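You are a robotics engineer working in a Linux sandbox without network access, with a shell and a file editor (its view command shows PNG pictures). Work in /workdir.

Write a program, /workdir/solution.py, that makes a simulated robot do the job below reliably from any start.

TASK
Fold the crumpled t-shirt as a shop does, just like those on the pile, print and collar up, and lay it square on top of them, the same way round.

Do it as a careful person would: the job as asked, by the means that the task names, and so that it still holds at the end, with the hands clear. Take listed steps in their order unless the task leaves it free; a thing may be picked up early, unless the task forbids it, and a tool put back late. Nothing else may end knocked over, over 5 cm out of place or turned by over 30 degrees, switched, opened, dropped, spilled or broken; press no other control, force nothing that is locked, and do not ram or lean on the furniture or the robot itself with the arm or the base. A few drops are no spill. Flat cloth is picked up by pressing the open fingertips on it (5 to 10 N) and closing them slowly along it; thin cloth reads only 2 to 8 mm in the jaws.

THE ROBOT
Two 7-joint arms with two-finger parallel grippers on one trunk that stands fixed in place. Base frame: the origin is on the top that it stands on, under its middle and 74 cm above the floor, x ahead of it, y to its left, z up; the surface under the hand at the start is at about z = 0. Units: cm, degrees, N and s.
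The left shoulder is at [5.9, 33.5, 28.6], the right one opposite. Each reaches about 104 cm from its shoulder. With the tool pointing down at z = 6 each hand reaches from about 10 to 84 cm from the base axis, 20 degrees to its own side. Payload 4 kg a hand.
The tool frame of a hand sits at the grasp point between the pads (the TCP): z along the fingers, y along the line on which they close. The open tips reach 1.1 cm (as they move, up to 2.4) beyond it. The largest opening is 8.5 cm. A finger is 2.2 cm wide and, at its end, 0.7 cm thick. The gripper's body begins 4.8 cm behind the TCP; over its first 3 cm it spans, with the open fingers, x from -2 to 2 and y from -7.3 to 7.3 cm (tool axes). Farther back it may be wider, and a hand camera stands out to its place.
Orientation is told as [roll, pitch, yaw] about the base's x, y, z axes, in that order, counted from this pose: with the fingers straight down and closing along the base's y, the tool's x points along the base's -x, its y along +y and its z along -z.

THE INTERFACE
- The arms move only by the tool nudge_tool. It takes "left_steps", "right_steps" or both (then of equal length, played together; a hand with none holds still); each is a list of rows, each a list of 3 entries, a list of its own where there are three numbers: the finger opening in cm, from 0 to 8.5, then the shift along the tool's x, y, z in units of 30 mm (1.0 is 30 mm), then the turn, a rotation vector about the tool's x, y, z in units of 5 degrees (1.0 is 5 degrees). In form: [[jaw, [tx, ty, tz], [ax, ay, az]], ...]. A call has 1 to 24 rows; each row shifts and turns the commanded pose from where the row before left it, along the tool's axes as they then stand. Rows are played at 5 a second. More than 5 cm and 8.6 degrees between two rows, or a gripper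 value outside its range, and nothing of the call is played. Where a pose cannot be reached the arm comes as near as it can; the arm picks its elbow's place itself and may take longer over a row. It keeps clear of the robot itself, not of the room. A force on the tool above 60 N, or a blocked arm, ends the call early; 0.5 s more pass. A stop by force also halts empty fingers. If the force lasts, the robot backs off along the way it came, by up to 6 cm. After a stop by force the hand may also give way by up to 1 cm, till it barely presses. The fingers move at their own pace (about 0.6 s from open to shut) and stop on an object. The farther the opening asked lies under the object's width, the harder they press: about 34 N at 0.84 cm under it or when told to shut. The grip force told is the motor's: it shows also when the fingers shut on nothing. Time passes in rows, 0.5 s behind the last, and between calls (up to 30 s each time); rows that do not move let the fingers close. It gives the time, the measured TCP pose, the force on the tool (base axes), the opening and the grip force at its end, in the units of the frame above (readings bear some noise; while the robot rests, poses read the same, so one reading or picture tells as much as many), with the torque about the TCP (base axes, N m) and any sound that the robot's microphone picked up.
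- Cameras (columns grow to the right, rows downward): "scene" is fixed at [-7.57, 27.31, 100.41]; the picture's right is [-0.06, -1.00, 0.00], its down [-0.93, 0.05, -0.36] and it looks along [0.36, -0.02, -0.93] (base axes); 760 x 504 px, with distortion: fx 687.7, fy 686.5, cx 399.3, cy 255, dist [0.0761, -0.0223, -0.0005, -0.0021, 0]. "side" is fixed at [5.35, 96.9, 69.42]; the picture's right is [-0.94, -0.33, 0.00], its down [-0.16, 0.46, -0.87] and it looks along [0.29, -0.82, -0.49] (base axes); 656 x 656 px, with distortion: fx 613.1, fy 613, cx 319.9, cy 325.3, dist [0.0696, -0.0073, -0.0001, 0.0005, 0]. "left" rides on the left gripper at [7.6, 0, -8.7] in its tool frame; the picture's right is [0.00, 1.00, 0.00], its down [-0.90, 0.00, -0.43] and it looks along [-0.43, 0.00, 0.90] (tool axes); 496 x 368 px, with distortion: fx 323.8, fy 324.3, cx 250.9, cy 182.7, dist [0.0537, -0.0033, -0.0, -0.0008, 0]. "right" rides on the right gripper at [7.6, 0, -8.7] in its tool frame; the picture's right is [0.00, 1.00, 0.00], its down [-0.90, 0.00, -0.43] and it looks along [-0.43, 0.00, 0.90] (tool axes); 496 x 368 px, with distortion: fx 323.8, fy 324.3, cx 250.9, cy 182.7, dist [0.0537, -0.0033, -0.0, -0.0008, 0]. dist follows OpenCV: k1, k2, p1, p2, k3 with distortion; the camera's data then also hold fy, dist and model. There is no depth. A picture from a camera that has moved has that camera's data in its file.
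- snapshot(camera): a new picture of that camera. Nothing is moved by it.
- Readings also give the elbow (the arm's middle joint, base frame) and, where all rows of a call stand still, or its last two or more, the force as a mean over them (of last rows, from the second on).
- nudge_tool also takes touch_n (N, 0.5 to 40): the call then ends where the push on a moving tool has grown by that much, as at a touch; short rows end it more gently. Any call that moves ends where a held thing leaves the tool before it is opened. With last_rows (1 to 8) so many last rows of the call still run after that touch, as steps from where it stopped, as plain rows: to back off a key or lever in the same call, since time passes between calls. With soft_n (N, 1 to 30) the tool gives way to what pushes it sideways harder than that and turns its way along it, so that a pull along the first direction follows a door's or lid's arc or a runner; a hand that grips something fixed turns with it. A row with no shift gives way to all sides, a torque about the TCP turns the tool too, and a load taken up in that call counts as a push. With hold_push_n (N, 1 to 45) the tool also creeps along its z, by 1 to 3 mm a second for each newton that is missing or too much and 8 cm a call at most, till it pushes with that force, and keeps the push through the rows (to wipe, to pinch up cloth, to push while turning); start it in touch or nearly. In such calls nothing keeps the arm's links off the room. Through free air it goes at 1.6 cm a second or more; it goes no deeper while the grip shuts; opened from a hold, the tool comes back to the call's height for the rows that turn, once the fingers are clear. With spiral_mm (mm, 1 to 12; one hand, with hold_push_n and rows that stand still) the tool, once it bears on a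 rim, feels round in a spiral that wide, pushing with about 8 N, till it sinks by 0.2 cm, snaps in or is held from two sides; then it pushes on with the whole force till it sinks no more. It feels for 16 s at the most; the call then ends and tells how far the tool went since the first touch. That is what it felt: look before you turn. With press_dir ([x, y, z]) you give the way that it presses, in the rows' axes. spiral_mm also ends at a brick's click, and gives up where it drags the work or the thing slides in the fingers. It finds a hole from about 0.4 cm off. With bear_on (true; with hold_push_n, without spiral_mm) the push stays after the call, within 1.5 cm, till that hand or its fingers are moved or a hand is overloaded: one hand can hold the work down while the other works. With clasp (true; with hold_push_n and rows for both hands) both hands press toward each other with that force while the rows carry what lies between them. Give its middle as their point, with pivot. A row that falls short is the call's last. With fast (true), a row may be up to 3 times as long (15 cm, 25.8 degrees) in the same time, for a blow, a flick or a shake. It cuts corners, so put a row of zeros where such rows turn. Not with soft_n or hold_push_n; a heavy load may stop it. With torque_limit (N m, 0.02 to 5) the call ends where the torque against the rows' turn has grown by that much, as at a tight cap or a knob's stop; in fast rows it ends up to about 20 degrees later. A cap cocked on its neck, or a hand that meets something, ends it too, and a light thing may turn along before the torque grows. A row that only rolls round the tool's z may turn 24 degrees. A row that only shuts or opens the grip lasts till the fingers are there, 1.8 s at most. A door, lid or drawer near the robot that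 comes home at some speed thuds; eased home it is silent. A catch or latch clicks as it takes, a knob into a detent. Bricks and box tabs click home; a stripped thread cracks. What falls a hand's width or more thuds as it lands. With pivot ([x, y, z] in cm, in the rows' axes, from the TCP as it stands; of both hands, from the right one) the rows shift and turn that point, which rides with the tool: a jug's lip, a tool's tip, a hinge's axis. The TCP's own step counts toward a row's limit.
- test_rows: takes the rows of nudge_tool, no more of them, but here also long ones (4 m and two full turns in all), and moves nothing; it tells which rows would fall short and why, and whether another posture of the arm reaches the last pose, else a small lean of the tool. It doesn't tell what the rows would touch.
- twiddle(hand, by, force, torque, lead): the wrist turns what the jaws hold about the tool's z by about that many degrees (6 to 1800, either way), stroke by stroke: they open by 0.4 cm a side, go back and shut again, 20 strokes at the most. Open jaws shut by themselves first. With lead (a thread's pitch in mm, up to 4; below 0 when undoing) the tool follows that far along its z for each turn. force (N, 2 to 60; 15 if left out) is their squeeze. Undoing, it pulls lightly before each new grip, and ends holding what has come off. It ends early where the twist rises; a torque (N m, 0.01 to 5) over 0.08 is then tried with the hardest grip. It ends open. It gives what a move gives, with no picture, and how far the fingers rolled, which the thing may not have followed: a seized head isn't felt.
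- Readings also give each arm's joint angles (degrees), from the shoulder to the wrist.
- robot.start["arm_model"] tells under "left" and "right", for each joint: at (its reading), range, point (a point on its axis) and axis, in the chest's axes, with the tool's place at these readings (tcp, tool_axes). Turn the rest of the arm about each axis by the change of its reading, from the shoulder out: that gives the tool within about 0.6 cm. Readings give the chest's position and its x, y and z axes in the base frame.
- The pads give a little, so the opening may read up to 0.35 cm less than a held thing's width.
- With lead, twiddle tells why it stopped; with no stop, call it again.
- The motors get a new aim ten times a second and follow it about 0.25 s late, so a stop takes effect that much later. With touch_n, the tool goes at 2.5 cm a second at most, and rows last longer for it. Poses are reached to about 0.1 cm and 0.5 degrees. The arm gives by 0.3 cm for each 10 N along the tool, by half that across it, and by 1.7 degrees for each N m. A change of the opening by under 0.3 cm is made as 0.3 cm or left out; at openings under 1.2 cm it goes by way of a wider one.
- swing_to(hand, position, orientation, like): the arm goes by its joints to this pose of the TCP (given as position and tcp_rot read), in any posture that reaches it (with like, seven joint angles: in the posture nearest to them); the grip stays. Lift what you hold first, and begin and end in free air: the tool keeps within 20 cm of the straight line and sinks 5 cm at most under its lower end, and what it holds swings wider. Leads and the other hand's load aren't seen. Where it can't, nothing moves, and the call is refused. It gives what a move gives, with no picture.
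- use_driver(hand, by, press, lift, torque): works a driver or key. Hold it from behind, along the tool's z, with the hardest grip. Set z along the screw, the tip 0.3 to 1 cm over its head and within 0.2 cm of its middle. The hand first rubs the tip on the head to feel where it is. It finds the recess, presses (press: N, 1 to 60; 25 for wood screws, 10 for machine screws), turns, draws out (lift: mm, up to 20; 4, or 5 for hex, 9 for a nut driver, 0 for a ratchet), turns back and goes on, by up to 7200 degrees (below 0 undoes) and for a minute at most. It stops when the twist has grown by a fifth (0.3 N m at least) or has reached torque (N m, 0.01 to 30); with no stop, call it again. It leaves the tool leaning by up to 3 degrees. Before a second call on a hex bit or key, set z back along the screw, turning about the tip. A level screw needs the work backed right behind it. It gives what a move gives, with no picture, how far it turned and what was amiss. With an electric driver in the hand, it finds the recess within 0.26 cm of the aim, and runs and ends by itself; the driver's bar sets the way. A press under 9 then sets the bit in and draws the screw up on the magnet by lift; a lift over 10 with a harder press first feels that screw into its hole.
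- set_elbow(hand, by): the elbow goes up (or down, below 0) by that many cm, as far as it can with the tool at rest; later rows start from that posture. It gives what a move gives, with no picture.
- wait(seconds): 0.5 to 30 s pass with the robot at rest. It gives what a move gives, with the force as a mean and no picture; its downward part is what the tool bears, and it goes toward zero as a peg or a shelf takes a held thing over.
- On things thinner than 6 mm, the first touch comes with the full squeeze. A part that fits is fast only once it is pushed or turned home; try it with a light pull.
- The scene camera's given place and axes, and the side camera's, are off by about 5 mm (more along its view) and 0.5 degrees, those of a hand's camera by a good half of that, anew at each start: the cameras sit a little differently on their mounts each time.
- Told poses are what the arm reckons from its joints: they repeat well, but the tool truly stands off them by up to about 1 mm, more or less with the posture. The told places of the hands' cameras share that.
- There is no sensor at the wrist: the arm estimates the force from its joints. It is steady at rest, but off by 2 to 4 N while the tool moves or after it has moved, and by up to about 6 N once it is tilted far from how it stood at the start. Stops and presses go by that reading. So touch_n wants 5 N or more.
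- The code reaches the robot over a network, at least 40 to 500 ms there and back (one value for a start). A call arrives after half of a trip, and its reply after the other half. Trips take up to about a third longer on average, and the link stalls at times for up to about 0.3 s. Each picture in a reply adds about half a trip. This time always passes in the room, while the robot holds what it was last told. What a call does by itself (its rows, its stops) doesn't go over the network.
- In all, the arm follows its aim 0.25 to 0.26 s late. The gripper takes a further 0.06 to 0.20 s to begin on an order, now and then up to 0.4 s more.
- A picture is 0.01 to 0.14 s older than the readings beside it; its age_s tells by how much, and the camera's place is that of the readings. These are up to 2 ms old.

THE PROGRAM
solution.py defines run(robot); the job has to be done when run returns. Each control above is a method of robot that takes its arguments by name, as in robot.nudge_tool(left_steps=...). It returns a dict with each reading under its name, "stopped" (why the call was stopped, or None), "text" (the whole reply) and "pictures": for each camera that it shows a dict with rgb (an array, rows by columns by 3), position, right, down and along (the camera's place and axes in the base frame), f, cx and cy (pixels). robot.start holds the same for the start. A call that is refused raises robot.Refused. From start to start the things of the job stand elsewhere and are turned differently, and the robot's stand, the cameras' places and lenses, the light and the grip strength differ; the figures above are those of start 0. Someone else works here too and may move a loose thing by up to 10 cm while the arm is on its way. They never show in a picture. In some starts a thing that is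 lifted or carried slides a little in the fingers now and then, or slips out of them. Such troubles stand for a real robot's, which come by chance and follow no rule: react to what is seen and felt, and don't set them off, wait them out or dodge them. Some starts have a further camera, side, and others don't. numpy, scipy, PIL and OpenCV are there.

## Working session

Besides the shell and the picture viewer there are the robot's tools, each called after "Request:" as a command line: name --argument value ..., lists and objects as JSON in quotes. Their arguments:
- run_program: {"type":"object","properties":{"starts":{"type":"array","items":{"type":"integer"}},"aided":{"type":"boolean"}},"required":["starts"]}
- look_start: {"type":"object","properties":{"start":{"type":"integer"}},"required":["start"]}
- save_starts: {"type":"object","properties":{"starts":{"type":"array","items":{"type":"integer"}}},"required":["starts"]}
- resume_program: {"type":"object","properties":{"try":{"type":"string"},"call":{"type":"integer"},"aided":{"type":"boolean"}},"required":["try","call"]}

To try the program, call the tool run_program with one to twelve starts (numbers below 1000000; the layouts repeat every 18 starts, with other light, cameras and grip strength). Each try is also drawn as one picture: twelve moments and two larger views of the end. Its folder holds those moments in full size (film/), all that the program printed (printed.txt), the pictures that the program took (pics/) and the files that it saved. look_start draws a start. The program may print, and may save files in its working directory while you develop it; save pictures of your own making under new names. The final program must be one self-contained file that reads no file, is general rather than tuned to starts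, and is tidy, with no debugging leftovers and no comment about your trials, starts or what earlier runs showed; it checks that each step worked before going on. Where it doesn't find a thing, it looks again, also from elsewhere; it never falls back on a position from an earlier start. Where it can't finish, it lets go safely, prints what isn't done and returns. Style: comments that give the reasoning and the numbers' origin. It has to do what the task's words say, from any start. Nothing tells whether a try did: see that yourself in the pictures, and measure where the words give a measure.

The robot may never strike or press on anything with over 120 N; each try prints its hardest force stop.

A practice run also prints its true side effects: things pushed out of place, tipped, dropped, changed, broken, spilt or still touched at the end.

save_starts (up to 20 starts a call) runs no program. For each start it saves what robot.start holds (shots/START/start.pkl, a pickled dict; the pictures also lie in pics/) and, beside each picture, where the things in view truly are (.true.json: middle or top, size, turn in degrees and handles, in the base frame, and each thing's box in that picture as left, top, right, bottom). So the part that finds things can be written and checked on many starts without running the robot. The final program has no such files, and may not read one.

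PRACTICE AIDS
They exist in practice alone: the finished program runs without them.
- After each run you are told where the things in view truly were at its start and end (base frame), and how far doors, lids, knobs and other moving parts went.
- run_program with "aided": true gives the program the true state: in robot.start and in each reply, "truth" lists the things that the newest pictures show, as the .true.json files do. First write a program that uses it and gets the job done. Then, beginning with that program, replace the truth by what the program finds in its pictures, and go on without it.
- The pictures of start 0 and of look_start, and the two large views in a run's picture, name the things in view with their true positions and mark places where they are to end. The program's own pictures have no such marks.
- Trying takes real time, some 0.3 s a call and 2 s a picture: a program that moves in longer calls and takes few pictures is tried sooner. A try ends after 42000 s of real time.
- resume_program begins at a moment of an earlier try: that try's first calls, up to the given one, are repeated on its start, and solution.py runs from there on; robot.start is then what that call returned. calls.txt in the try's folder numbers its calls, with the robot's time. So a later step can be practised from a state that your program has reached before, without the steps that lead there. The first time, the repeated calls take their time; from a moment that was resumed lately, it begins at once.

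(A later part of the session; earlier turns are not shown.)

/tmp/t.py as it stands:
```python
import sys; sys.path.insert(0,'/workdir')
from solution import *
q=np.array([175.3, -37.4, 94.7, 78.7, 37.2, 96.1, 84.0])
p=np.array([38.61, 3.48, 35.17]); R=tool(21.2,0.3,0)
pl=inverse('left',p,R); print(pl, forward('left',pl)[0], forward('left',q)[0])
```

```bash
cd /workdir; cat dev/h_job.py
```

```text
# ---------------------------------------------------------------- choosing the next step

# How far out the side folds are pinched, at the shoulder and at the hem. The first rolls 0.9 cm farther out while the
# second is made, and the second 0.5 cm; the cross fold and the way on to the pile spread both to its half width.
FIRST_AT, SECOND_AT, STRIP_AT = np.array([7.45, 7.95]), np.array([7.85, 8.45]), 8.6
HALF_AT = -22.7  # where the cross fold is pinched: about the pile's length below the collar
SHOULDER_Y, HEM_Y = -3.4, -38.4


def note(*what):  #DBG
    pass  #DBG


def tip_lay(shirt, place):
    """By the one tip near this place; whatever then trails is a corner of the shirt."""
    tip, into = shirt.tip_near(place)
    return Lay([tip + 2.8 * into], [bearing(into)], bearing(-into), 0,
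               np.array([(-3, 2), (3, 2), (11, -22), (9, -43), (-9, -43), (-11, -22)]), flips=(False,), play=45, spare=6)


def corner_lay(shirt, places, span, reserve, depth):
    """By the two tips near these places, whichever corners they are."""
    tips, intos = zip(*(shirt.tip_near(p) for p in places))
    points = [tip + 2.8 * into for tip, into in zip(tips, intos)]
    half = (span + reserve) / 2
    shape = np.array([(-half, 1), (half, 1), (17, -8), (15, -depth), (-15, -depth), (-17, -8)])
    return Lay(points, [bearing(into) for into in intos], facing(points, shirt.centre), span, shape,
               reserve=reserve, splay=60, spare=max(depth - 34, 4))


class EdgeLay(Lay):
    """A lay by two points along one edge. `holds` tell for each where it is on the pattern, so that it is known
    how the shirt will lie, where it is on the table, and the bearing along which to close (None: across the edge)."""

    def __init__(self, fit, holds, span, flip=False, outline=PATTERN, **options):
        grips, points, closings = zip(*holds)
        out, self.grips = facing(points, fit.world(MIDDLE)), np.multiply(grips, (-1 if flip else 1, 1))
        self.middle, self.normal = self.grips.mean(0), facing(self.grips, MIDDLE)
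        super().__init__(points, [out if c is None else c for c in closings], out, span,
                         (outline - self.middle) @ turn2(self.normal - 90), flips=(flip,), spare=8,
                         lean=0 if flip else 22, **options)

    def frame(self, end, toward):
        collar = toward + 90 - self.normal
        return Frame(end - turn2(collar - 90) @ self.middle, collar)


def flat_hold(fit, x, y):
    return (x, y), fit.world((x, y)), None


def corner_hold(fit, corner, grip):
    tip, into = fit.shirt.tip_near(fit.world(corner), 5.5)
    return grip, tip + 2.8 * into, bearing(into)


def hem_hold(fit, side):
    return corner_hold(fit, (side * HALF_WIDTH, -LENGTH), (side * 14, -39))


def shoulder_open(fit, side):
    return fit.shown((side * 8, -0.3), (side * 13.5, -2.8), (side * 18, -5.8)) > 0.8


def side_lay(fit, side, flip):
    """By the hem's corner and the sleeve on one side. A flip folds the held edge over, which does least harm here."""
    if shoulder_open(fit, side):
        upper = flat_hold(fit, side * 17, -7.5)
    else:
        upper = corner_hold(fit, (side * 24, -10), (side * 21.5, -11))
    return EdgeLay(fit, [upper, hem_hold(fit, side)], 30, flip, reserve=8)


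ARMS_DOWN = np.clip(PATTERN, (-20, -99), (20, 99))  # the sleeves droop when the shirt hangs by an end


def hem_lay(fit, flip):
    """By both corners of the hem, which lets the neck fall open."""
    return EdgeLay(fit, [hem_hold(fit, s) for s in SIDES], 25, flip, ARMS_DOWN, reserve=7)


def shoulder_lay(fit):
    """By both shoulders, which lets the hem fall open."""
    xs = [s * np.clip(fit.side_at(s, -6) - 2.5, 6.5, 12) for s in SIDES]
    holds = [flat_hold(fit, x, fit.end_at(1, x) - 2.6) for x in xs]
    return EdgeLay(fit, holds, xs[1] - xs[0] + 0.4, outline=ARMS_DOWN, play=15)


def fold_line(fit, xs):
    """Where a side fold is pinched: just inside the shoulder seam and the hem."""
    return np.array([(xs[0], fit.end_at(1, xs[0]) - 2.8), (xs[1], fit.end_at(-1, xs[1]) + 2.8)])


def usual_fold_line(side):
    return np.c_[side * SECOND_AT, (SHOULDER_Y, HEM_Y)]


def folding_lay(fit, xs):
    """By a fold line: its flap hangs behind the body and ends up under it, and the other side falls open."""
    grips = fold_line(fit, xs)
    return EdgeLay(fit, [flat_hold(fit, *g) for g in grips], np.linalg.norm(grips[0] - grips[1]) + 0.4, play=15)


def first_fold(fit, side):
    """(how far that side's edge is from its place, the lay). The cloth lies in waves and sheared by up to 3 cm,
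    so the pinches are measured from what is next to them: the neck, and the side's edge at the hem."""
    short = np.clip(HALF_WIDTH - np.median(fit.edge(side)[-3:]), -1, 3)
    return abs(short), folding_lay(fit, side * (FIRST_AT - (0, 0.8 * short)) + (fit.neck_at(0), 0))


def cross_line(middle=0.):
    return np.array([(middle + s * 6.4, HALF_AT) for s in SIDES])


def plan_anywhere(arms, lay):
    return lay.plan(arms)


def plan_opening(arms, lay):
    """Placed so that the first fold is in reach."""
    def merit(ends, toward):
        frame = lay.frame(ends, toward)
        return sum(0.5 * arms.room.ease.pair(*map(frame.world, usual_fold_line(s))) for s in SIDES)

    return lay.plan(arms, merit)


def plan_folding(arms, lay):
    """Placed so that the other two folds are possible."""
    room = arms.room
    later = [(usual_fold_line(-np.sign(lay.middle[0])), SIDE_TUCK), (cross_line(), HEM_TUCK)]

    def merit(ends, toward):
        return sum(room.ease.pair(*map(lay.frame(ends, toward).world, grips)) for grips, _ in later)

    def check(end, toward):
        tucks = [Tuck(lay.frame(end, toward), *fold) for fold in later]
        if not all(tuck.plan(room) for tuck in tucks):
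            return np.inf
        return sum(tuck.carry.strain / 3 + 2 * max(0.8 - tuck.carry.slack, 0) for tuck in tucks)

    return lay.plan(arms, merit, check)


def plan_bunch(arms, lay):
    """Placed so that two hands can reach both ends of what trails."""
    return lay.plan(arms, lambda ends, toward: 2 * arms.room.ease.pair(ends, ends - 38 * heading(toward)))


class Job:
    """Looks at the shirt, takes the step that its state calls for, and looks again.
    Each step returns the points at which the shirt is to be looked for next."""
    ROUNDS = 80
    QUICK, SLOW = 10, 30  # the rounds from a heap to the pile: without mishap, and with slips and tangles
    PATIENCE = 8  # so many lays that lead to no fold tell of a tangle; it is then begun anew from one tip
    MISHAPS = 8
    CLIMBS = (Climb, OneHandClimb)
    LAY_WORTH = 8  # how much awkwardness of a plan weighs as much as one more lay

    def __init__(self, arms):
        self.arms, self.room = arms, arms.room
        self.steps, self.ends, self.used = [None], None, collections.Counter()
        self.rounds_left, self.at_pile = self.ROUNDS, False
        self.undone = 'the shirt is not yet spread out, folded or on the pile'
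        # A cloth outline of an unforeseen shape can leave a fit or a search with nothing to work on: a ValueError.
        self.setbacks = (Trouble, ValueError, arms.robot.Refused)

    def leeway(self):
        """A factor on the checks' limits. They keep a fifth of the task's tolerances in hand for errors of
        measurement, as long as there is surely time to fold the shirt again."""
        return 1 if self.rounds_left >= self.SLOW else 1.25

    def look(self, points):
        arms = self.arms
        try:
            return see_shirt(arms, points)
        except Trouble:
            return see_shirt(arms, take_off(arms) if self.at_pile else
                             patch(survey(arms, [arms.picture('scene')], self.room.pile), 24))

    def run(self):
        arms, room, pictures, mishaps = self.arms, self.room, self.arms.robot.start['pictures'], 0
        cams = [arms.mark(name, pictures[name]) for name in ('scene', 'side', 'left', 'right') if name in pictures]
        expected = patch(survey(arms, cams), 20)
        room.waiting = {h: drawn_in(room, h, arms.joints(h)) for h in HANDS}
        room.ease = Ease(room)
        while self.rounds_left:
            self.rounds_left -= 1
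            try:
                expected = self.step(self.look(expected))
            except self.setbacks:
                note('TROUBLE', __import__('traceback').format_exc()[-400:])  #DBG
                mishaps += 1
                self.steps.append('mishap')
                if mishaps > self.MISHAPS:
                    raise
                put_down = free_hands(arms)
                expected = expected if put_down is None else put_down
            if expected is None:
                return
        raise Trouble('it would not lie well enough')

    def step(self, shirt):
        fit, self.at_pile = Fit(shirt), False
        if shirt.print and shirt.area < 620 and fit.end_at(-1, 0) > -29:
            packet = Packet(shirt)
            note('PACKET', packet.size.round(1), 'jut %.1f fill %.2f' % (packet.jutting, packet.filled), packet.disc.round(1), 'neck %.1f skew %.1f' % (packet.neck, packet.skew), packet.fault(self.leeway()), [round(float(packet.side_at(1, y) + packet.side_at(-1, y)), 1) for y in range(8, -10, -4)], self.room.pile.local(packet.origin).round(1), round(wrap(packet.collar - self.room.pile.collar)))  #DBG
            self.used.clear()
            if not packet.fault(self.leeway()):
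                return self.deliver(packet)
        elif shirt.print:
            expected = self.fold(fit)
            if expected is not None:
                return expected
        self.undone = 'the shirt is not yet spread out, folded or on the pile'
        return self.spread(Fit(shirt) if shirt.print else fit)

    def best_of(self, options):
        """Performs the best of the lays (further lays that it leaves to do, kind, lay, planner), if any can be
        planned. A kind that was used lately without getting on counts for less."""
        best = None
        for to_go, kind, lay, planner in sorted(options, key=lambda o: o[0] + self.used[o[1], o[2].flips]):
            handicap = self.LAY_WORTH * (to_go + self.used[kind, lay.flips])
            if handicap + 2 > (best[0] if best else 4.5 * self.LAY_WORTH):
                break
            if planner(self.arms, lay) and (best is None or handicap + lay.cost < best[0]):
                best = handicap + lay.cost, kind, lay
            note('  option', kind, to_go, getattr(lay, 'cost', None))  #DBG
        if best is None:
            return None
        _, kind, lay = best
        note('LAY', kind, 'cost %.1f' % lay.cost, lay.end, round(lay.toward), 'flip', lay.flip, lay.carry.hands, 'strain %.1f slack %.1f' % (lay.carry.strain, lay.carry.slack))  #DBG
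        self.used[kind, lay.flips] += 1
        held = lay.perform(self.arms)
        note('held', held)  #DBG
        self.steps.append(kind if held else 'slip')
        self.ends = lay.ends
        return lay.expected

    def spread(self, fit):
        """One step toward a shirt that lies open and face up."""
        shirt, kind, ends = fit.shirt, self.steps[-1], self.ends
        hull = cv2.convexHull(shirt.outline.astype(np.float32))[:, 0]
        options = self.edge_lays(fit) if shirt.print or (shirt.area > 700 and fit.agreement > 0.3) else []
        if kind == 'tip':
            far = hull[np.linalg.norm(hull - ends[0], axis=1).argmax()]
            options.append((2, 'pair', corner_lay(shirt, [ends[0], far], 40, 2, 31), plan_anywhere))
        elif kind in ('pair', 'apex'):
            # What hung lowest between two corners is a third one.
            apex = hull[abs((hull - ends[0]) @ turn2(90) @ unit(ends[1] - ends[0])).argmax()]
            options += [(3, 'apex', corner_lay(shirt, [apex, end], 30, 6, 43), plan_anywhere) for end in ends]
        if shirt.area > 700:
            apart = np.linalg.norm(hull[:, None] - hull, axis=-1)
            widest = hull[list(np.unravel_index(apart.argmax(), apart.shape))]
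            options.append((3.2, 'pair', corner_lay(shirt, widest, 40, 2, 31), plan_anywhere))
        expected = self.best_of(options) if {None, 'tip', 'tuck'} & set(self.steps[-self.PATIENCE:]) else None
        for place in sorted(hull, key=lambda p: -np.linalg.norm(p - shirt.centre))[::3]:
            if expected is None:
                self.used.clear()
                expected = self.best_of([(0, 'tip', tip_lay(shirt, place), plan_bunch)])
        if expected is None:
            raise Trouble('no corner of the shirt is within reach')
        return expected

    def edge_lays(self, fit):
        """Hanging pulls out the folds that run along the held edge, so it is best held opposite to them."""
        up = fit.face_up()
        sides = [s for s in SIDES if fit.shown((s * HALF_WIDTH, -20), (s * HALF_WIDTH, 3 - LENGTH), within=1.8) > 0.7]
        neck = fit.shown((-9, -0.7), (-5.2, 1), (0, 0), (5.2, 1), (9, -0.7), within=1.8) > 0.85
        hem = fit.shown((-11, -LENGTH), (11, -LENGTH), within=2.2) > 0.8
        note('OPEN agreement %.2f' % fit.agreement, 'up', up, 'sides', sides, 'neck', neck, 'hem', hem)  #DBG
        options = []
        for s in sides:
            to_go, kind = (0.3, 'flank') if shoulder_open(fit, s) else (0.5 if neck and hem else 1, 'side')
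            options.append((to_go + 0.3 * (not up), kind, side_lay(fit, s, not up)))
        if up and len(sides) == 1:  # a sleeve that is caught in the other side comes out only by being pulled
            options.append((1.8, 'sleeve', side_lay(fit, -sides[0], False)))
        if hem:
            options.append((2 if not up else 1.6 if neck else 0.2, 'hem', hem_lay(fit, not up)))
        if neck and up:
            options.append((1.2 if hem else 0.8, 'shoulders', shoulder_lay(fit)))
        return [option + (plan_opening,) for option in options]

    def fold(self, fit):
        """One folding step for a shirt whose print shows; None if it does not lie well enough for any."""
        narrow = [s for s in SIDES if 4 < fit.edge(s).min() and fit.edge(s)[:-2].max() < 12.3]
        if narrow:
            fit.square_up(narrow)
        edges, skew = {s: fit.edge(s) for s in SIDES}, abs(wrap(fit.collar - fit.shirt.print[1]))

        def whole(side):
            return (-2.8 < fit.end_at(1, 0) < 2.5 and -1.6 < fit.end_at(1, 6 * side) < 2.5
                    and all(abs(fit.end_at(-1, x) + LENGTH) < 3.5 for x in (0, 6 * side)))

        due = STRIP_AT if len(narrow) == 2 else FIRST_AT.mean()
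        even = [s for s in narrow if np.ptp(edges[s]) < 2.2 and whole(s)]
        folded = [s for s in even if skew < 6.5 and abs(edges[s].mean() - due) < 1.4]
        flat = [s for s in SIDES if edges[s].min() > 12.5 and whole(s)]
        note('FOLD?', 'folded', folded, 'flat', flat, 'skew %.1f neck %.1f' % (skew, fit.neck_at(9)), [np.round([fit.side_at(s, y) for y in range(-5, -39, -3)], 1).tolist() for s in SIDES], np.round([[fit.end_at(e, x) for x in (-8.5, -6, 0, 6, 8.5)] for e in (1, -1)], 1).tolist())  #DBG
        if len(folded) == 2:
            grips = cross_line((edges[1][5:7] - edges[-1][5:7]).mean() / 2)
            self.undone = 'the shirt is folded lengthwise only, and not on the pile'
            if self.tuck(Tuck(fit, grips, HEM_TUCK), 4):
                return patch(fit.world((0, -14)), 16, 2)
        elif folded and flat:
            if self.tuck(Tuck(fit, fold_line(fit, flat[0] * SECOND_AT), SIDE_TUCK), 3.5):
                return patch(fit.world(MIDDLE), 24)
        if self.steps[-2:] == ['fold', 'fold']:  # what hanging by the side has not opened twice, it will not
            return None
        # With no side flat, it is hung by one of its folds, which opens the other.
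        lays = [first_fold(fit, s) for s in flat] \
            or [(0, folding_lay(fit, s * (edges[s][[0, -1]] - 2))) for s in folded or even]
        return self.best_of([(off / 4, 'fold', lay, plan_folding) for off, lay in lays])

    def tuck(self, tuck, opening):
        if not (tuck.plan(self.room, tries=6) and self.arms.find_ways(tuck.carry.approach) is not None):
            return False
        note('TUCK', tuck.carry.hands, 'strain %.1f slack %.1f' % (tuck.carry.strain, tuck.carry.slack))  #DBG
        self.steps.append('tuck')
        carry_out(self.arms, tuck.carry, tuck.out, opening)
        return True

    def deliver(self, packet):
        """One step toward the top of the pile; None when the shirt lies there as it should."""
        arms, room, length = self.arms, self.room, packet.size[1]
        self.undone = 'the shirt is folded, but not on the pile'
        slides = self.steps[-4:].count('slide')
        bare = self.pile_picture(0) if in_berth(room.pile, packet, slides) else None
        if bare:
            note_pile(room, bare)
        for kind in self.CLIMBS:
            climb = kind(packet, length)
            if bare and in_berth(room.pile, packet, slides) and climb.plan(room, tries=8) \
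                    and arms.find_ways(climb.carry.approach) is not None:
                note('CLIMB', climb.carry.hands, 'strain %.1f slack %.1f' % (climb.carry.strain, climb.carry.slack), [t.leans[[0, -1]].round().tolist() for t in climb.carry.tracks])  #DBG
                return self.stack(climb, packet, bare)
            for berth in berths(room, length)[:14]:
                if kind(berth, length).plan(room):
                    self.steps.append('slide')
                    return patch(slide(arms, sliding_course(room, packet, berth)), 16, 2)
        raise Trouble('no hand can reach over the pile')

    def pile_picture(self, above):
        pile = self.room.pile
        return look_at(self.arms, patch(pile.centre, 16, pile.top + above), heights=(38, 44))

    def stack(self, climb, packet, bare):
        arms, carry, pile = self.arms, climb.carry, self.room.pile
        if not pinch(arms, carry, climb.opening):
            let_go(arms, carry.hands)
            return patch(packet.origin, 16, 2)
        self.at_pile = True
        if not climb.draw(arms):
            return free_hands(arms)
        climb.release(arms)
        fault = fault_on_pile(pile, packet, bare, self.pile_picture(2), self.leeway())
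        note('FAULT', fault)  #DBG
        if fault and self.rounds_left < self.QUICK:
            print('Not done: the shirt is on the pile, but %s.' % fault)
        elif fault:
            return take_off(arms)
        return None


def run(robot):
    job = Job(Arms(robot, Room()))
    try:
        job.run()
    except job.setbacks as trouble:
        print('Not done: %s (%s).' % (job.undone, trouble))
        free_hands(job.arms)
```

```bash
cd /workdir; cat dev/harness.py | head -20; rm -f log.txt; ./final.sh; python3 /tmp/t.py; cat dev/c_plan.py
```

```text
# ======== development harness (not part of the final program)
import time as _time, pickle as _pickle, traceback as _tb, sys as _sys, builtins as _bi
_log = open('log.txt', 'w'); _t0 = _time.time(); _count = [0]
def print(*a):
    _log.write(' '.join(map(str, a)) + '\n'); _log.flush()
class _Spy:
    def __init__(s, r): s._r = r; s.start = r.start; s.Refused = r.Refused; s.truth = r.start.get('truth')
    def __getattr__(s, name):
        def call(**kw):
            _count[0] += 1
            try: l = getattr(s._r, name)(**kw)
            except s.Refused as e:
                _count[0] -= 1; print('   REFUSED', name, str(e)[:300]); raise
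            if l.get('truth'): s.truth = l['truth']
            opts = {k: (len(v) if k.endswith('steps') else np.round(v).tolist() if k == 'like' else v) for k, v in kw.items() if k not in ('position', 'orientation')}
            print(f"   #{_count[0]} {name} {opts} t={l.get('t')} real={_time.time()-_t0:.0f} {l.get('stopped') or ''}")
            if 't' in l:
                for x in l['text'].splitlines():
2057 lines; longest 128
[ 41.96411685  17.64818548   0.          77.00817363  -0.26852621
  85.47912226 116.85736555] [15.49048807 24.46548251 68.71860725] [31.48453908 35.09521051 62.04485552]


# ---------------------------------------------------------------- planning the arms

TIP = 2.3  # the nearly shut fingertips reach this far beyond the TCP; paths are told for that point
SELF_GAP = 1.5  # kept between the robot's own parts, beyond the balls that cover them
APPROACH = 11  # the height from which the fingertips go straight down
LEAN_STEP = 9
LEANS = np.array([(x, y) for x in range(-63, 64, LEAN_STEP) for y in range(-63, 64, LEAN_STEP)
                  if np.hypot(x, y) < 68], float)
LEAN_CHANGE = np.linalg.norm(LEANS[:, None] - LEANS, axis=-1)
FIXED_PARTS = {h: np.vstack([MAST, column_balls(OTHER[h])]) for h in HANDS}


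def leaned(yaw, lean):
    """Tool axes at this yaw, with the hand's body leaning from upright by the level vector `lean` (degrees)."""
    lean = np.asarray(lean, float)
    axis = np.stack([-lean[..., 1], lean[..., 0], 0 * lean[..., 0]], -1)
    tilt = Rotation.from_rotvec(axis.reshape(-1, 3), degrees=True).as_matrix().reshape(lean.shape[:-1] + (3, 3))
    return tilt @ tool(yaw)


def joints_for(hand, tip, R):
    return inverse(hand, tip - TIP * R[..., 2], R)


def slack(room, hand, q, other=None):
    """The least room (cm) that postures q leave to anything; 4 degrees to a joint's end count as 1 cm."""
    lost = np.isnan(q).any(-1)
    q = np.nan_to_num(q)
    balls = arm_balls(hand, q)
    gaps = [room.clearance(balls), gap_between(balls, FIXED_PARTS[hand]) - SELF_GAP,
            gap_between(balls[..., -len(HAND_BALLS):, :], column_balls(hand)) - SELF_GAP,
            (JOINT_LIMIT - (8, 5, 0, 3, 70, 5, 14) - abs(q)).min(-1) / 4,
            (q[..., 3] - 26) / 5, (q[..., 5] - 14) / 4]  # a straight elbow or wrist is singular
    if other is not None:
        gaps.append(gap_between(balls, other) - SELF_GAP)
    return np.where(lost, -20, np.min(gaps, 0))


def real_slack(room, paths):
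    """The least room left along the joint paths {hand: q} of both arms, once their elbows have drifted."""
    real = {h: drifted(h, q) if len(q) > 1 else q for h, q in paths.items()}
    balls = {h: arm_balls(h, q) for h, q in real.items()}
    gaps = [gap_between(*balls.values()) - 0.8]
    for h, q in real.items():
        gaps += [room.clearance(balls[h]), gap_between(balls[h], FIXED_PARTS[h]), (q[:, 5] - 4) / 4]
    return min(gap.min() for gap in gaps)


class Way:
    """How a pinched point is to be carried: the fingertips' points, and how far the cloth has turned at each.
    The jaws close along the bearing `closing`, give or take `play`, and may then twist the cloth by `give`;
    `wish` are the leans that suit the cloth best. With `ends_level`, both fingertips come down together.
    At the point with the index `pause`, the elbows are brought back to where they were planned."""

    def __init__(self, tips, turns=0, closing=0, play=30, wish=0., give=35, ends_level=False, pause=None):
        self.tips, self.closing, self.play, self.give = np.asarray(tips, float), closing, play, give
        self.pause = pause
        self.turns, self.ends_level = np.broadcast_to(np.asarray(turns, float), len(self.tips)), ends_level
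        self.wish = np.broadcast_to(wish, (len(self.tips), 2))

    def holds(self, room, hand):
        """The ways for this hand to pinch, best first: (cost, yaws, lean). Both fingertips must meet the
        table together, so the hand may lean only about the line on which they close."""
        off, side, pitch = np.array(list(itertools.product(np.linspace(-self.play, self.play, 1 + 2 * (self.play // 15)),
                                                           (90, -90), range(-48, 49, 8)))).T
        yaw = self.closing + side + off
        lean = heading(yaw).T * pitch[:, None]
        R = leaned(yaw, lean)
        room_left = np.minimum(*(slack(room, hand, joints_for(hand, self.tips[0] + z * UP, R)) for z in (0, APPROACH)))
        # The last joint is at mid range with the camera outward; it must not run into its end on the way.
        azimuth = np.unwrap(bearing((self.tips - SHOULDER[hand]).T), period=360)
        wound = wrap(yaw - azimuth[0] - 180)[:, None] + self.turns - azimuth + azimuth[0]
        twist = np.clip(np.clip(wound, -140, 140) - wound, -self.give, self.give) * np.minimum(np.arange(len(azimuth)) / 3, 1)
        wound = abs(wound + twist).max(1)
        cost = (((lean - self.wish[0]) ** 2).sum(1) / 600 + (off / 40) ** 2 + np.maximum(1.5 - room_left, 0) ** 2
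                + (np.maximum(wound - 120, 0) / 30) ** 2 + (abs(twist).max(1) / 30) ** 2)
        return [(cost[i], yaw[i] + self.turns + twist[i], lean[i])
                for i in np.argsort(cost) if room_left[i] > 0 and wound[i] < 160]


class Track:
    """A way with a hand on it: the tool's yaw and lean at each point."""

    def __init__(self, hand, way, yaws, lean):
        self.hand, self.way, self.tips, self.wish, self.yaws = hand, way, way.tips.copy(), way.wish, yaws
        self.leans = np.tile(lean, (len(self.tips), 1))

    def axes(self):
        return leaned(self.yaws, self.leans)

    def joints(self):
        return joints_for(self.hand, self.tips, self.axes())

    def balls(self):
        return arm_balls(self.hand, np.nan_to_num(self.joints()))

    def poses(self):
        return [(tip - TIP * R[:, 2], R) for tip, R in zip(self.tips, self.axes())]

    def choose_leans(self, room, other):
        """Lean as little as reach and clearance allow: a shortest path over a grid of leans."""
        R = leaned(self.yaws[:, None], np.broadcast_to(LEANS, (len(self.tips),) + LEANS.shape))
        room_left = slack(room, self.hand, joints_for(self.hand, self.tips[:, None], R), other[:, None])
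        cost = (((LEANS - self.wish[:, None]) ** 2).sum(-1) / 900
                + 3 * np.maximum(1.2 - room_left, 0) ** 2 + 30 * (room_left < 0))
        cost[-1] += self.way.ends_level * (LEANS @ heading(self.yaws[-1] + 90) / 3) ** 2
        change = np.where(LEAN_CHANGE < 2.3 * LEAN_STEP, (LEAN_CHANGE / 14) ** 2, 1e4)
        total, back = (np.linalg.norm(LEANS - self.leans[0], axis=-1) / 8) ** 2 + cost[1], []
        for row in cost[2:]:
            ways = total[:, None] + change
            back.append(ways.argmin(0))
            total = ways.min(0) + row
        nodes = [int(total.argmin())]
        for step in back[::-1]:
            nodes.append(step[nodes[-1]])
        self.leans[1:] = LEANS[nodes[::-1]]


class Carry:
    """Tracks that are played together, with the resting posture of a hand that has none.
    Unless the cloth is `held` already, the hands first come down on it from above."""

    def __init__(self, room, tracks, held=False):
        self.room, self.tracks, self.hands, self.rest = room, tracks, [t.hand for t in tracks], {}
        for t in tracks:
            t.choose_leans(room, np.full((len(t.tips), 1, 4), (0, 0, -99, 1)))
        if len(tracks) == 1:
            idle, t = OTHER[tracks[0].hand], tracks[0]
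            cloth = np.array([[x, y, z, 8] for x, y, top in t.tips for z in (0, top / 2)])
            self.rest[idle] = parking(room, idle, np.vstack([t.balls()[::2, 5::2].reshape(-1, 4), cloth]))
        for t in (tracks + tracks[::-1][1:]):
            if self.least_slack() > 1.2:
                break
            t.choose_leans(room, self.beside(t))
        self.slack = self.least_slack() if held else min(self.least_slack(), self.choose_approach())
        if self.slack > 0:
            paths = {t.hand: t.joints() if held else np.vstack([self.approach[t.hand], t.joints()]) for t in tracks}
            pause, rest = tracks[0].way.pause, {h: q[None] for h, q in self.rest.items()}
            for part in (slice(pause + 2), slice(pause + 1, None)) if pause else (slice(None),):
                self.slack = min(self.slack, real_slack(room, rest | {h: q[part] for h, q in paths.items()}))
        self.strain = sum(((t.leans - t.wish)[[0, -1]] ** 2).sum() / 600 + ((t.leans - t.wish) ** 2).sum(1).mean() / 900
                          for t in tracks) + max(1.2 - self.slack, 0) ** 2

    def beside(self, track):
        other = OTHER[track.hand]
        if other in self.rest:
            return np.tile(arm_balls(other, self.rest[other]), (len(track.tips), 1, 1))
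        return next(t.balls() for t in self.tracks if t.hand == other)

    def least_slack(self):
        # A jump of a wrist joint means that it would have to turn through its end.
        return min(-20 if abs(np.diff(t.joints(), axis=0)).max() > 100 else
                   slack(self.room, t.hand, t.joints(), self.beside(t)).min() for t in self.tracks)

    def choose_approach(self):
        """The postures from which the hands go down to pinch: two hands start a little apart, so that the
        second can swing in beside the first. Returns the room that they leave."""
        middle, options = np.mean([t.tips[0] for t in self.tracks], 0), []
        for spread in (0, 2, 4):
            q = {t.hand: joints_for(t.hand, t.tips[0] + APPROACH * UP + spread * unit(t.tips[0] - middle), t.axes()[0])
                 for t in self.tracks} | self.rest
            balls = {h: arm_balls(h, np.nan_to_num(q[h])) for h in HANDS}
            room_left = min(slack(self.room, h, q[h], balls[OTHER[h]]) for h in self.hands)
            options.append((min(room_left, 1) + min(gap_between(*balls.values()), 7) / 10 - spread / 100, room_left, q))
        _, room_left, self.approach = max(options, key=lambda o: o[0])
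        return room_left

    def paths(self, first, end=None):
        return {t.hand: t.poses()[first:end] for t in self.tracks}


def plan_carry(room, ways, orders=None, tries=3):
    """The best Carry along these ways (one or two), or None."""
    options = []
    for hands in orders or itertools.permutations(HANDS, len(ways)):
        holds = [way.holds(room, hand)[:18] for hand, way in zip(hands, ways)]
        if not all(holds):
            continue
        apart = np.full([len(some) for some in holds], 9.)
        for height in (0, APPROACH) if len(ways) > 1 else ():
            spread = unit(ways[0].tips[0] - ways[1].tips[0]) * 2 * (height > 0)
            first, second = (np.array([arm_balls(hand, np.nan_to_num(joints_for(
                hand, way.tips[0] + height * UP + sign * spread, leaned(yaws[0], lean)))) for _, yaws, lean in some])
                for hand, way, some, sign in zip(hands, ways, holds, (1, -1)))
            apart = np.minimum(apart, gap_between(first[:, None], second) - SELF_GAP)
        for pick in np.argwhere(apart > 0):
            chosen = [some[i] for some, i in zip(holds, pick)]
            options.append((sum(c[0] for c in chosen) + max(1.5 - apart[tuple(pick)], 0) ** 2, hands, chosen))
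    best, tried = None, []
    for cost, hands, chosen in sorted(options, key=lambda o: o[0]):
        yaws = np.array([c[1][0] for c in chosen])
        if any(hands == h and abs(wrap(yaws - y)).max() < 40 for h, y in tried):
            continue
        tried.append((hands, yaws))
        carry = Carry(room, [Track(h, way, *hold[1:]) for h, way, hold in zip(hands, ways, chosen)])
        carry.strain += cost / 3
        if carry.slack > 0 and (best is None or carry.strain < best.strain):
            best = carry
        if len(tried) >= tries or (best and best.strain < 2):
            break
    return best


def route(room, hand, start, goal, other):
    """Joint waypoints from start to goal, clear of everything and above the cloth; None if there are none."""
    ends = np.array([start, goal], float)
    least = min(0.5, slack(room, hand, ends, other).min() - 0.3)
    floor = min(11, (arm_balls(hand, ends)[..., 2] - arm_balls(hand, ends)[..., 3]).min() - 1)

    def free(a, b):
        q = np.linspace(a, b, 3 + int(abs(b - a)[:4].max() / 4 + abs(b - a)[4:].max() / 15))
        balls = arm_balls(hand, q)
        return slack(room, hand, q, other).min() >= least and (balls[..., 2] - balls[..., 3]).min() >= floor

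    # Detours lead through postures with the arm drawn in or raised. The shortest way is tried,
    # and a blocked piece of it struck off, till one is free.
    bends = ((-12, 100, 92), (-25, 125, 80), (-8, 78, 108), (10, 95, 75), (-30, 100, 108), (5, 125, 50), (-38, 135, 75))
    vias = np.array([[b, lean, 0, bend, 0, wrist, ends[:, 6].mean()]
                     for b in range(-160, 161, 20) for lean, bend, wrist in bends])
    nodes = np.vstack([ends, vias[slack(room, hand, vias, other) > 0.5]])
    apart = abs(nodes[:, None] - nodes) @ (1, 1, .5, .7, .2, .3, .1)
    length, tested = apart + 25, set()
    length[2:, 2:][apart[2:, 2:] > 110] = np.inf
    for _ in range(150):
        before = dijkstra(length, indices=1, return_predecessors=True)[1]
        if before[0] < 0:
            break
        way = [0]
        while way[-1] != 1:
            way.append(before[way[-1]])
        for a, b in zip(way, way[1:]):
            if (a, b) not in tested and not free(nodes[a], nodes[b]):
                length[a, b] = length[b, a] = np.inf
                break
            tested.add((a, b))
        else:
            return list(nodes[way[1:]])
    return None


def drawn_in(room, hand, start=None):
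    """The postures in which an arm can wait; with `start`, those that the wall does not cut off from there."""
    q = np.array([[b, lean, 0, bend, 0, 180 - lean - bend, 0] for b in range(-130, 131, 10)
                  for lean, bend in ((-10, 100), (-20, 122))], float)
    if start is None:
        return q
    reached = [p for p in q[slack(room, hand, q) > 0.5] if route(room, hand, start, p, None)]
    return np.array(reached) if reached else q


def parking(room, hand, away_from):
    """The drawn-in posture that keeps the arm farthest from these balls."""
    q = room.waiting[hand]
    apart = gap_between(arm_balls(hand, q)[:, 5:], away_from)
    score = np.minimum(apart, 28) - 10 * np.maximum(1.5 - slack(room, hand, q), 0) - abs(q[:, 0]) / 40
    return q[score.argmax()]
```

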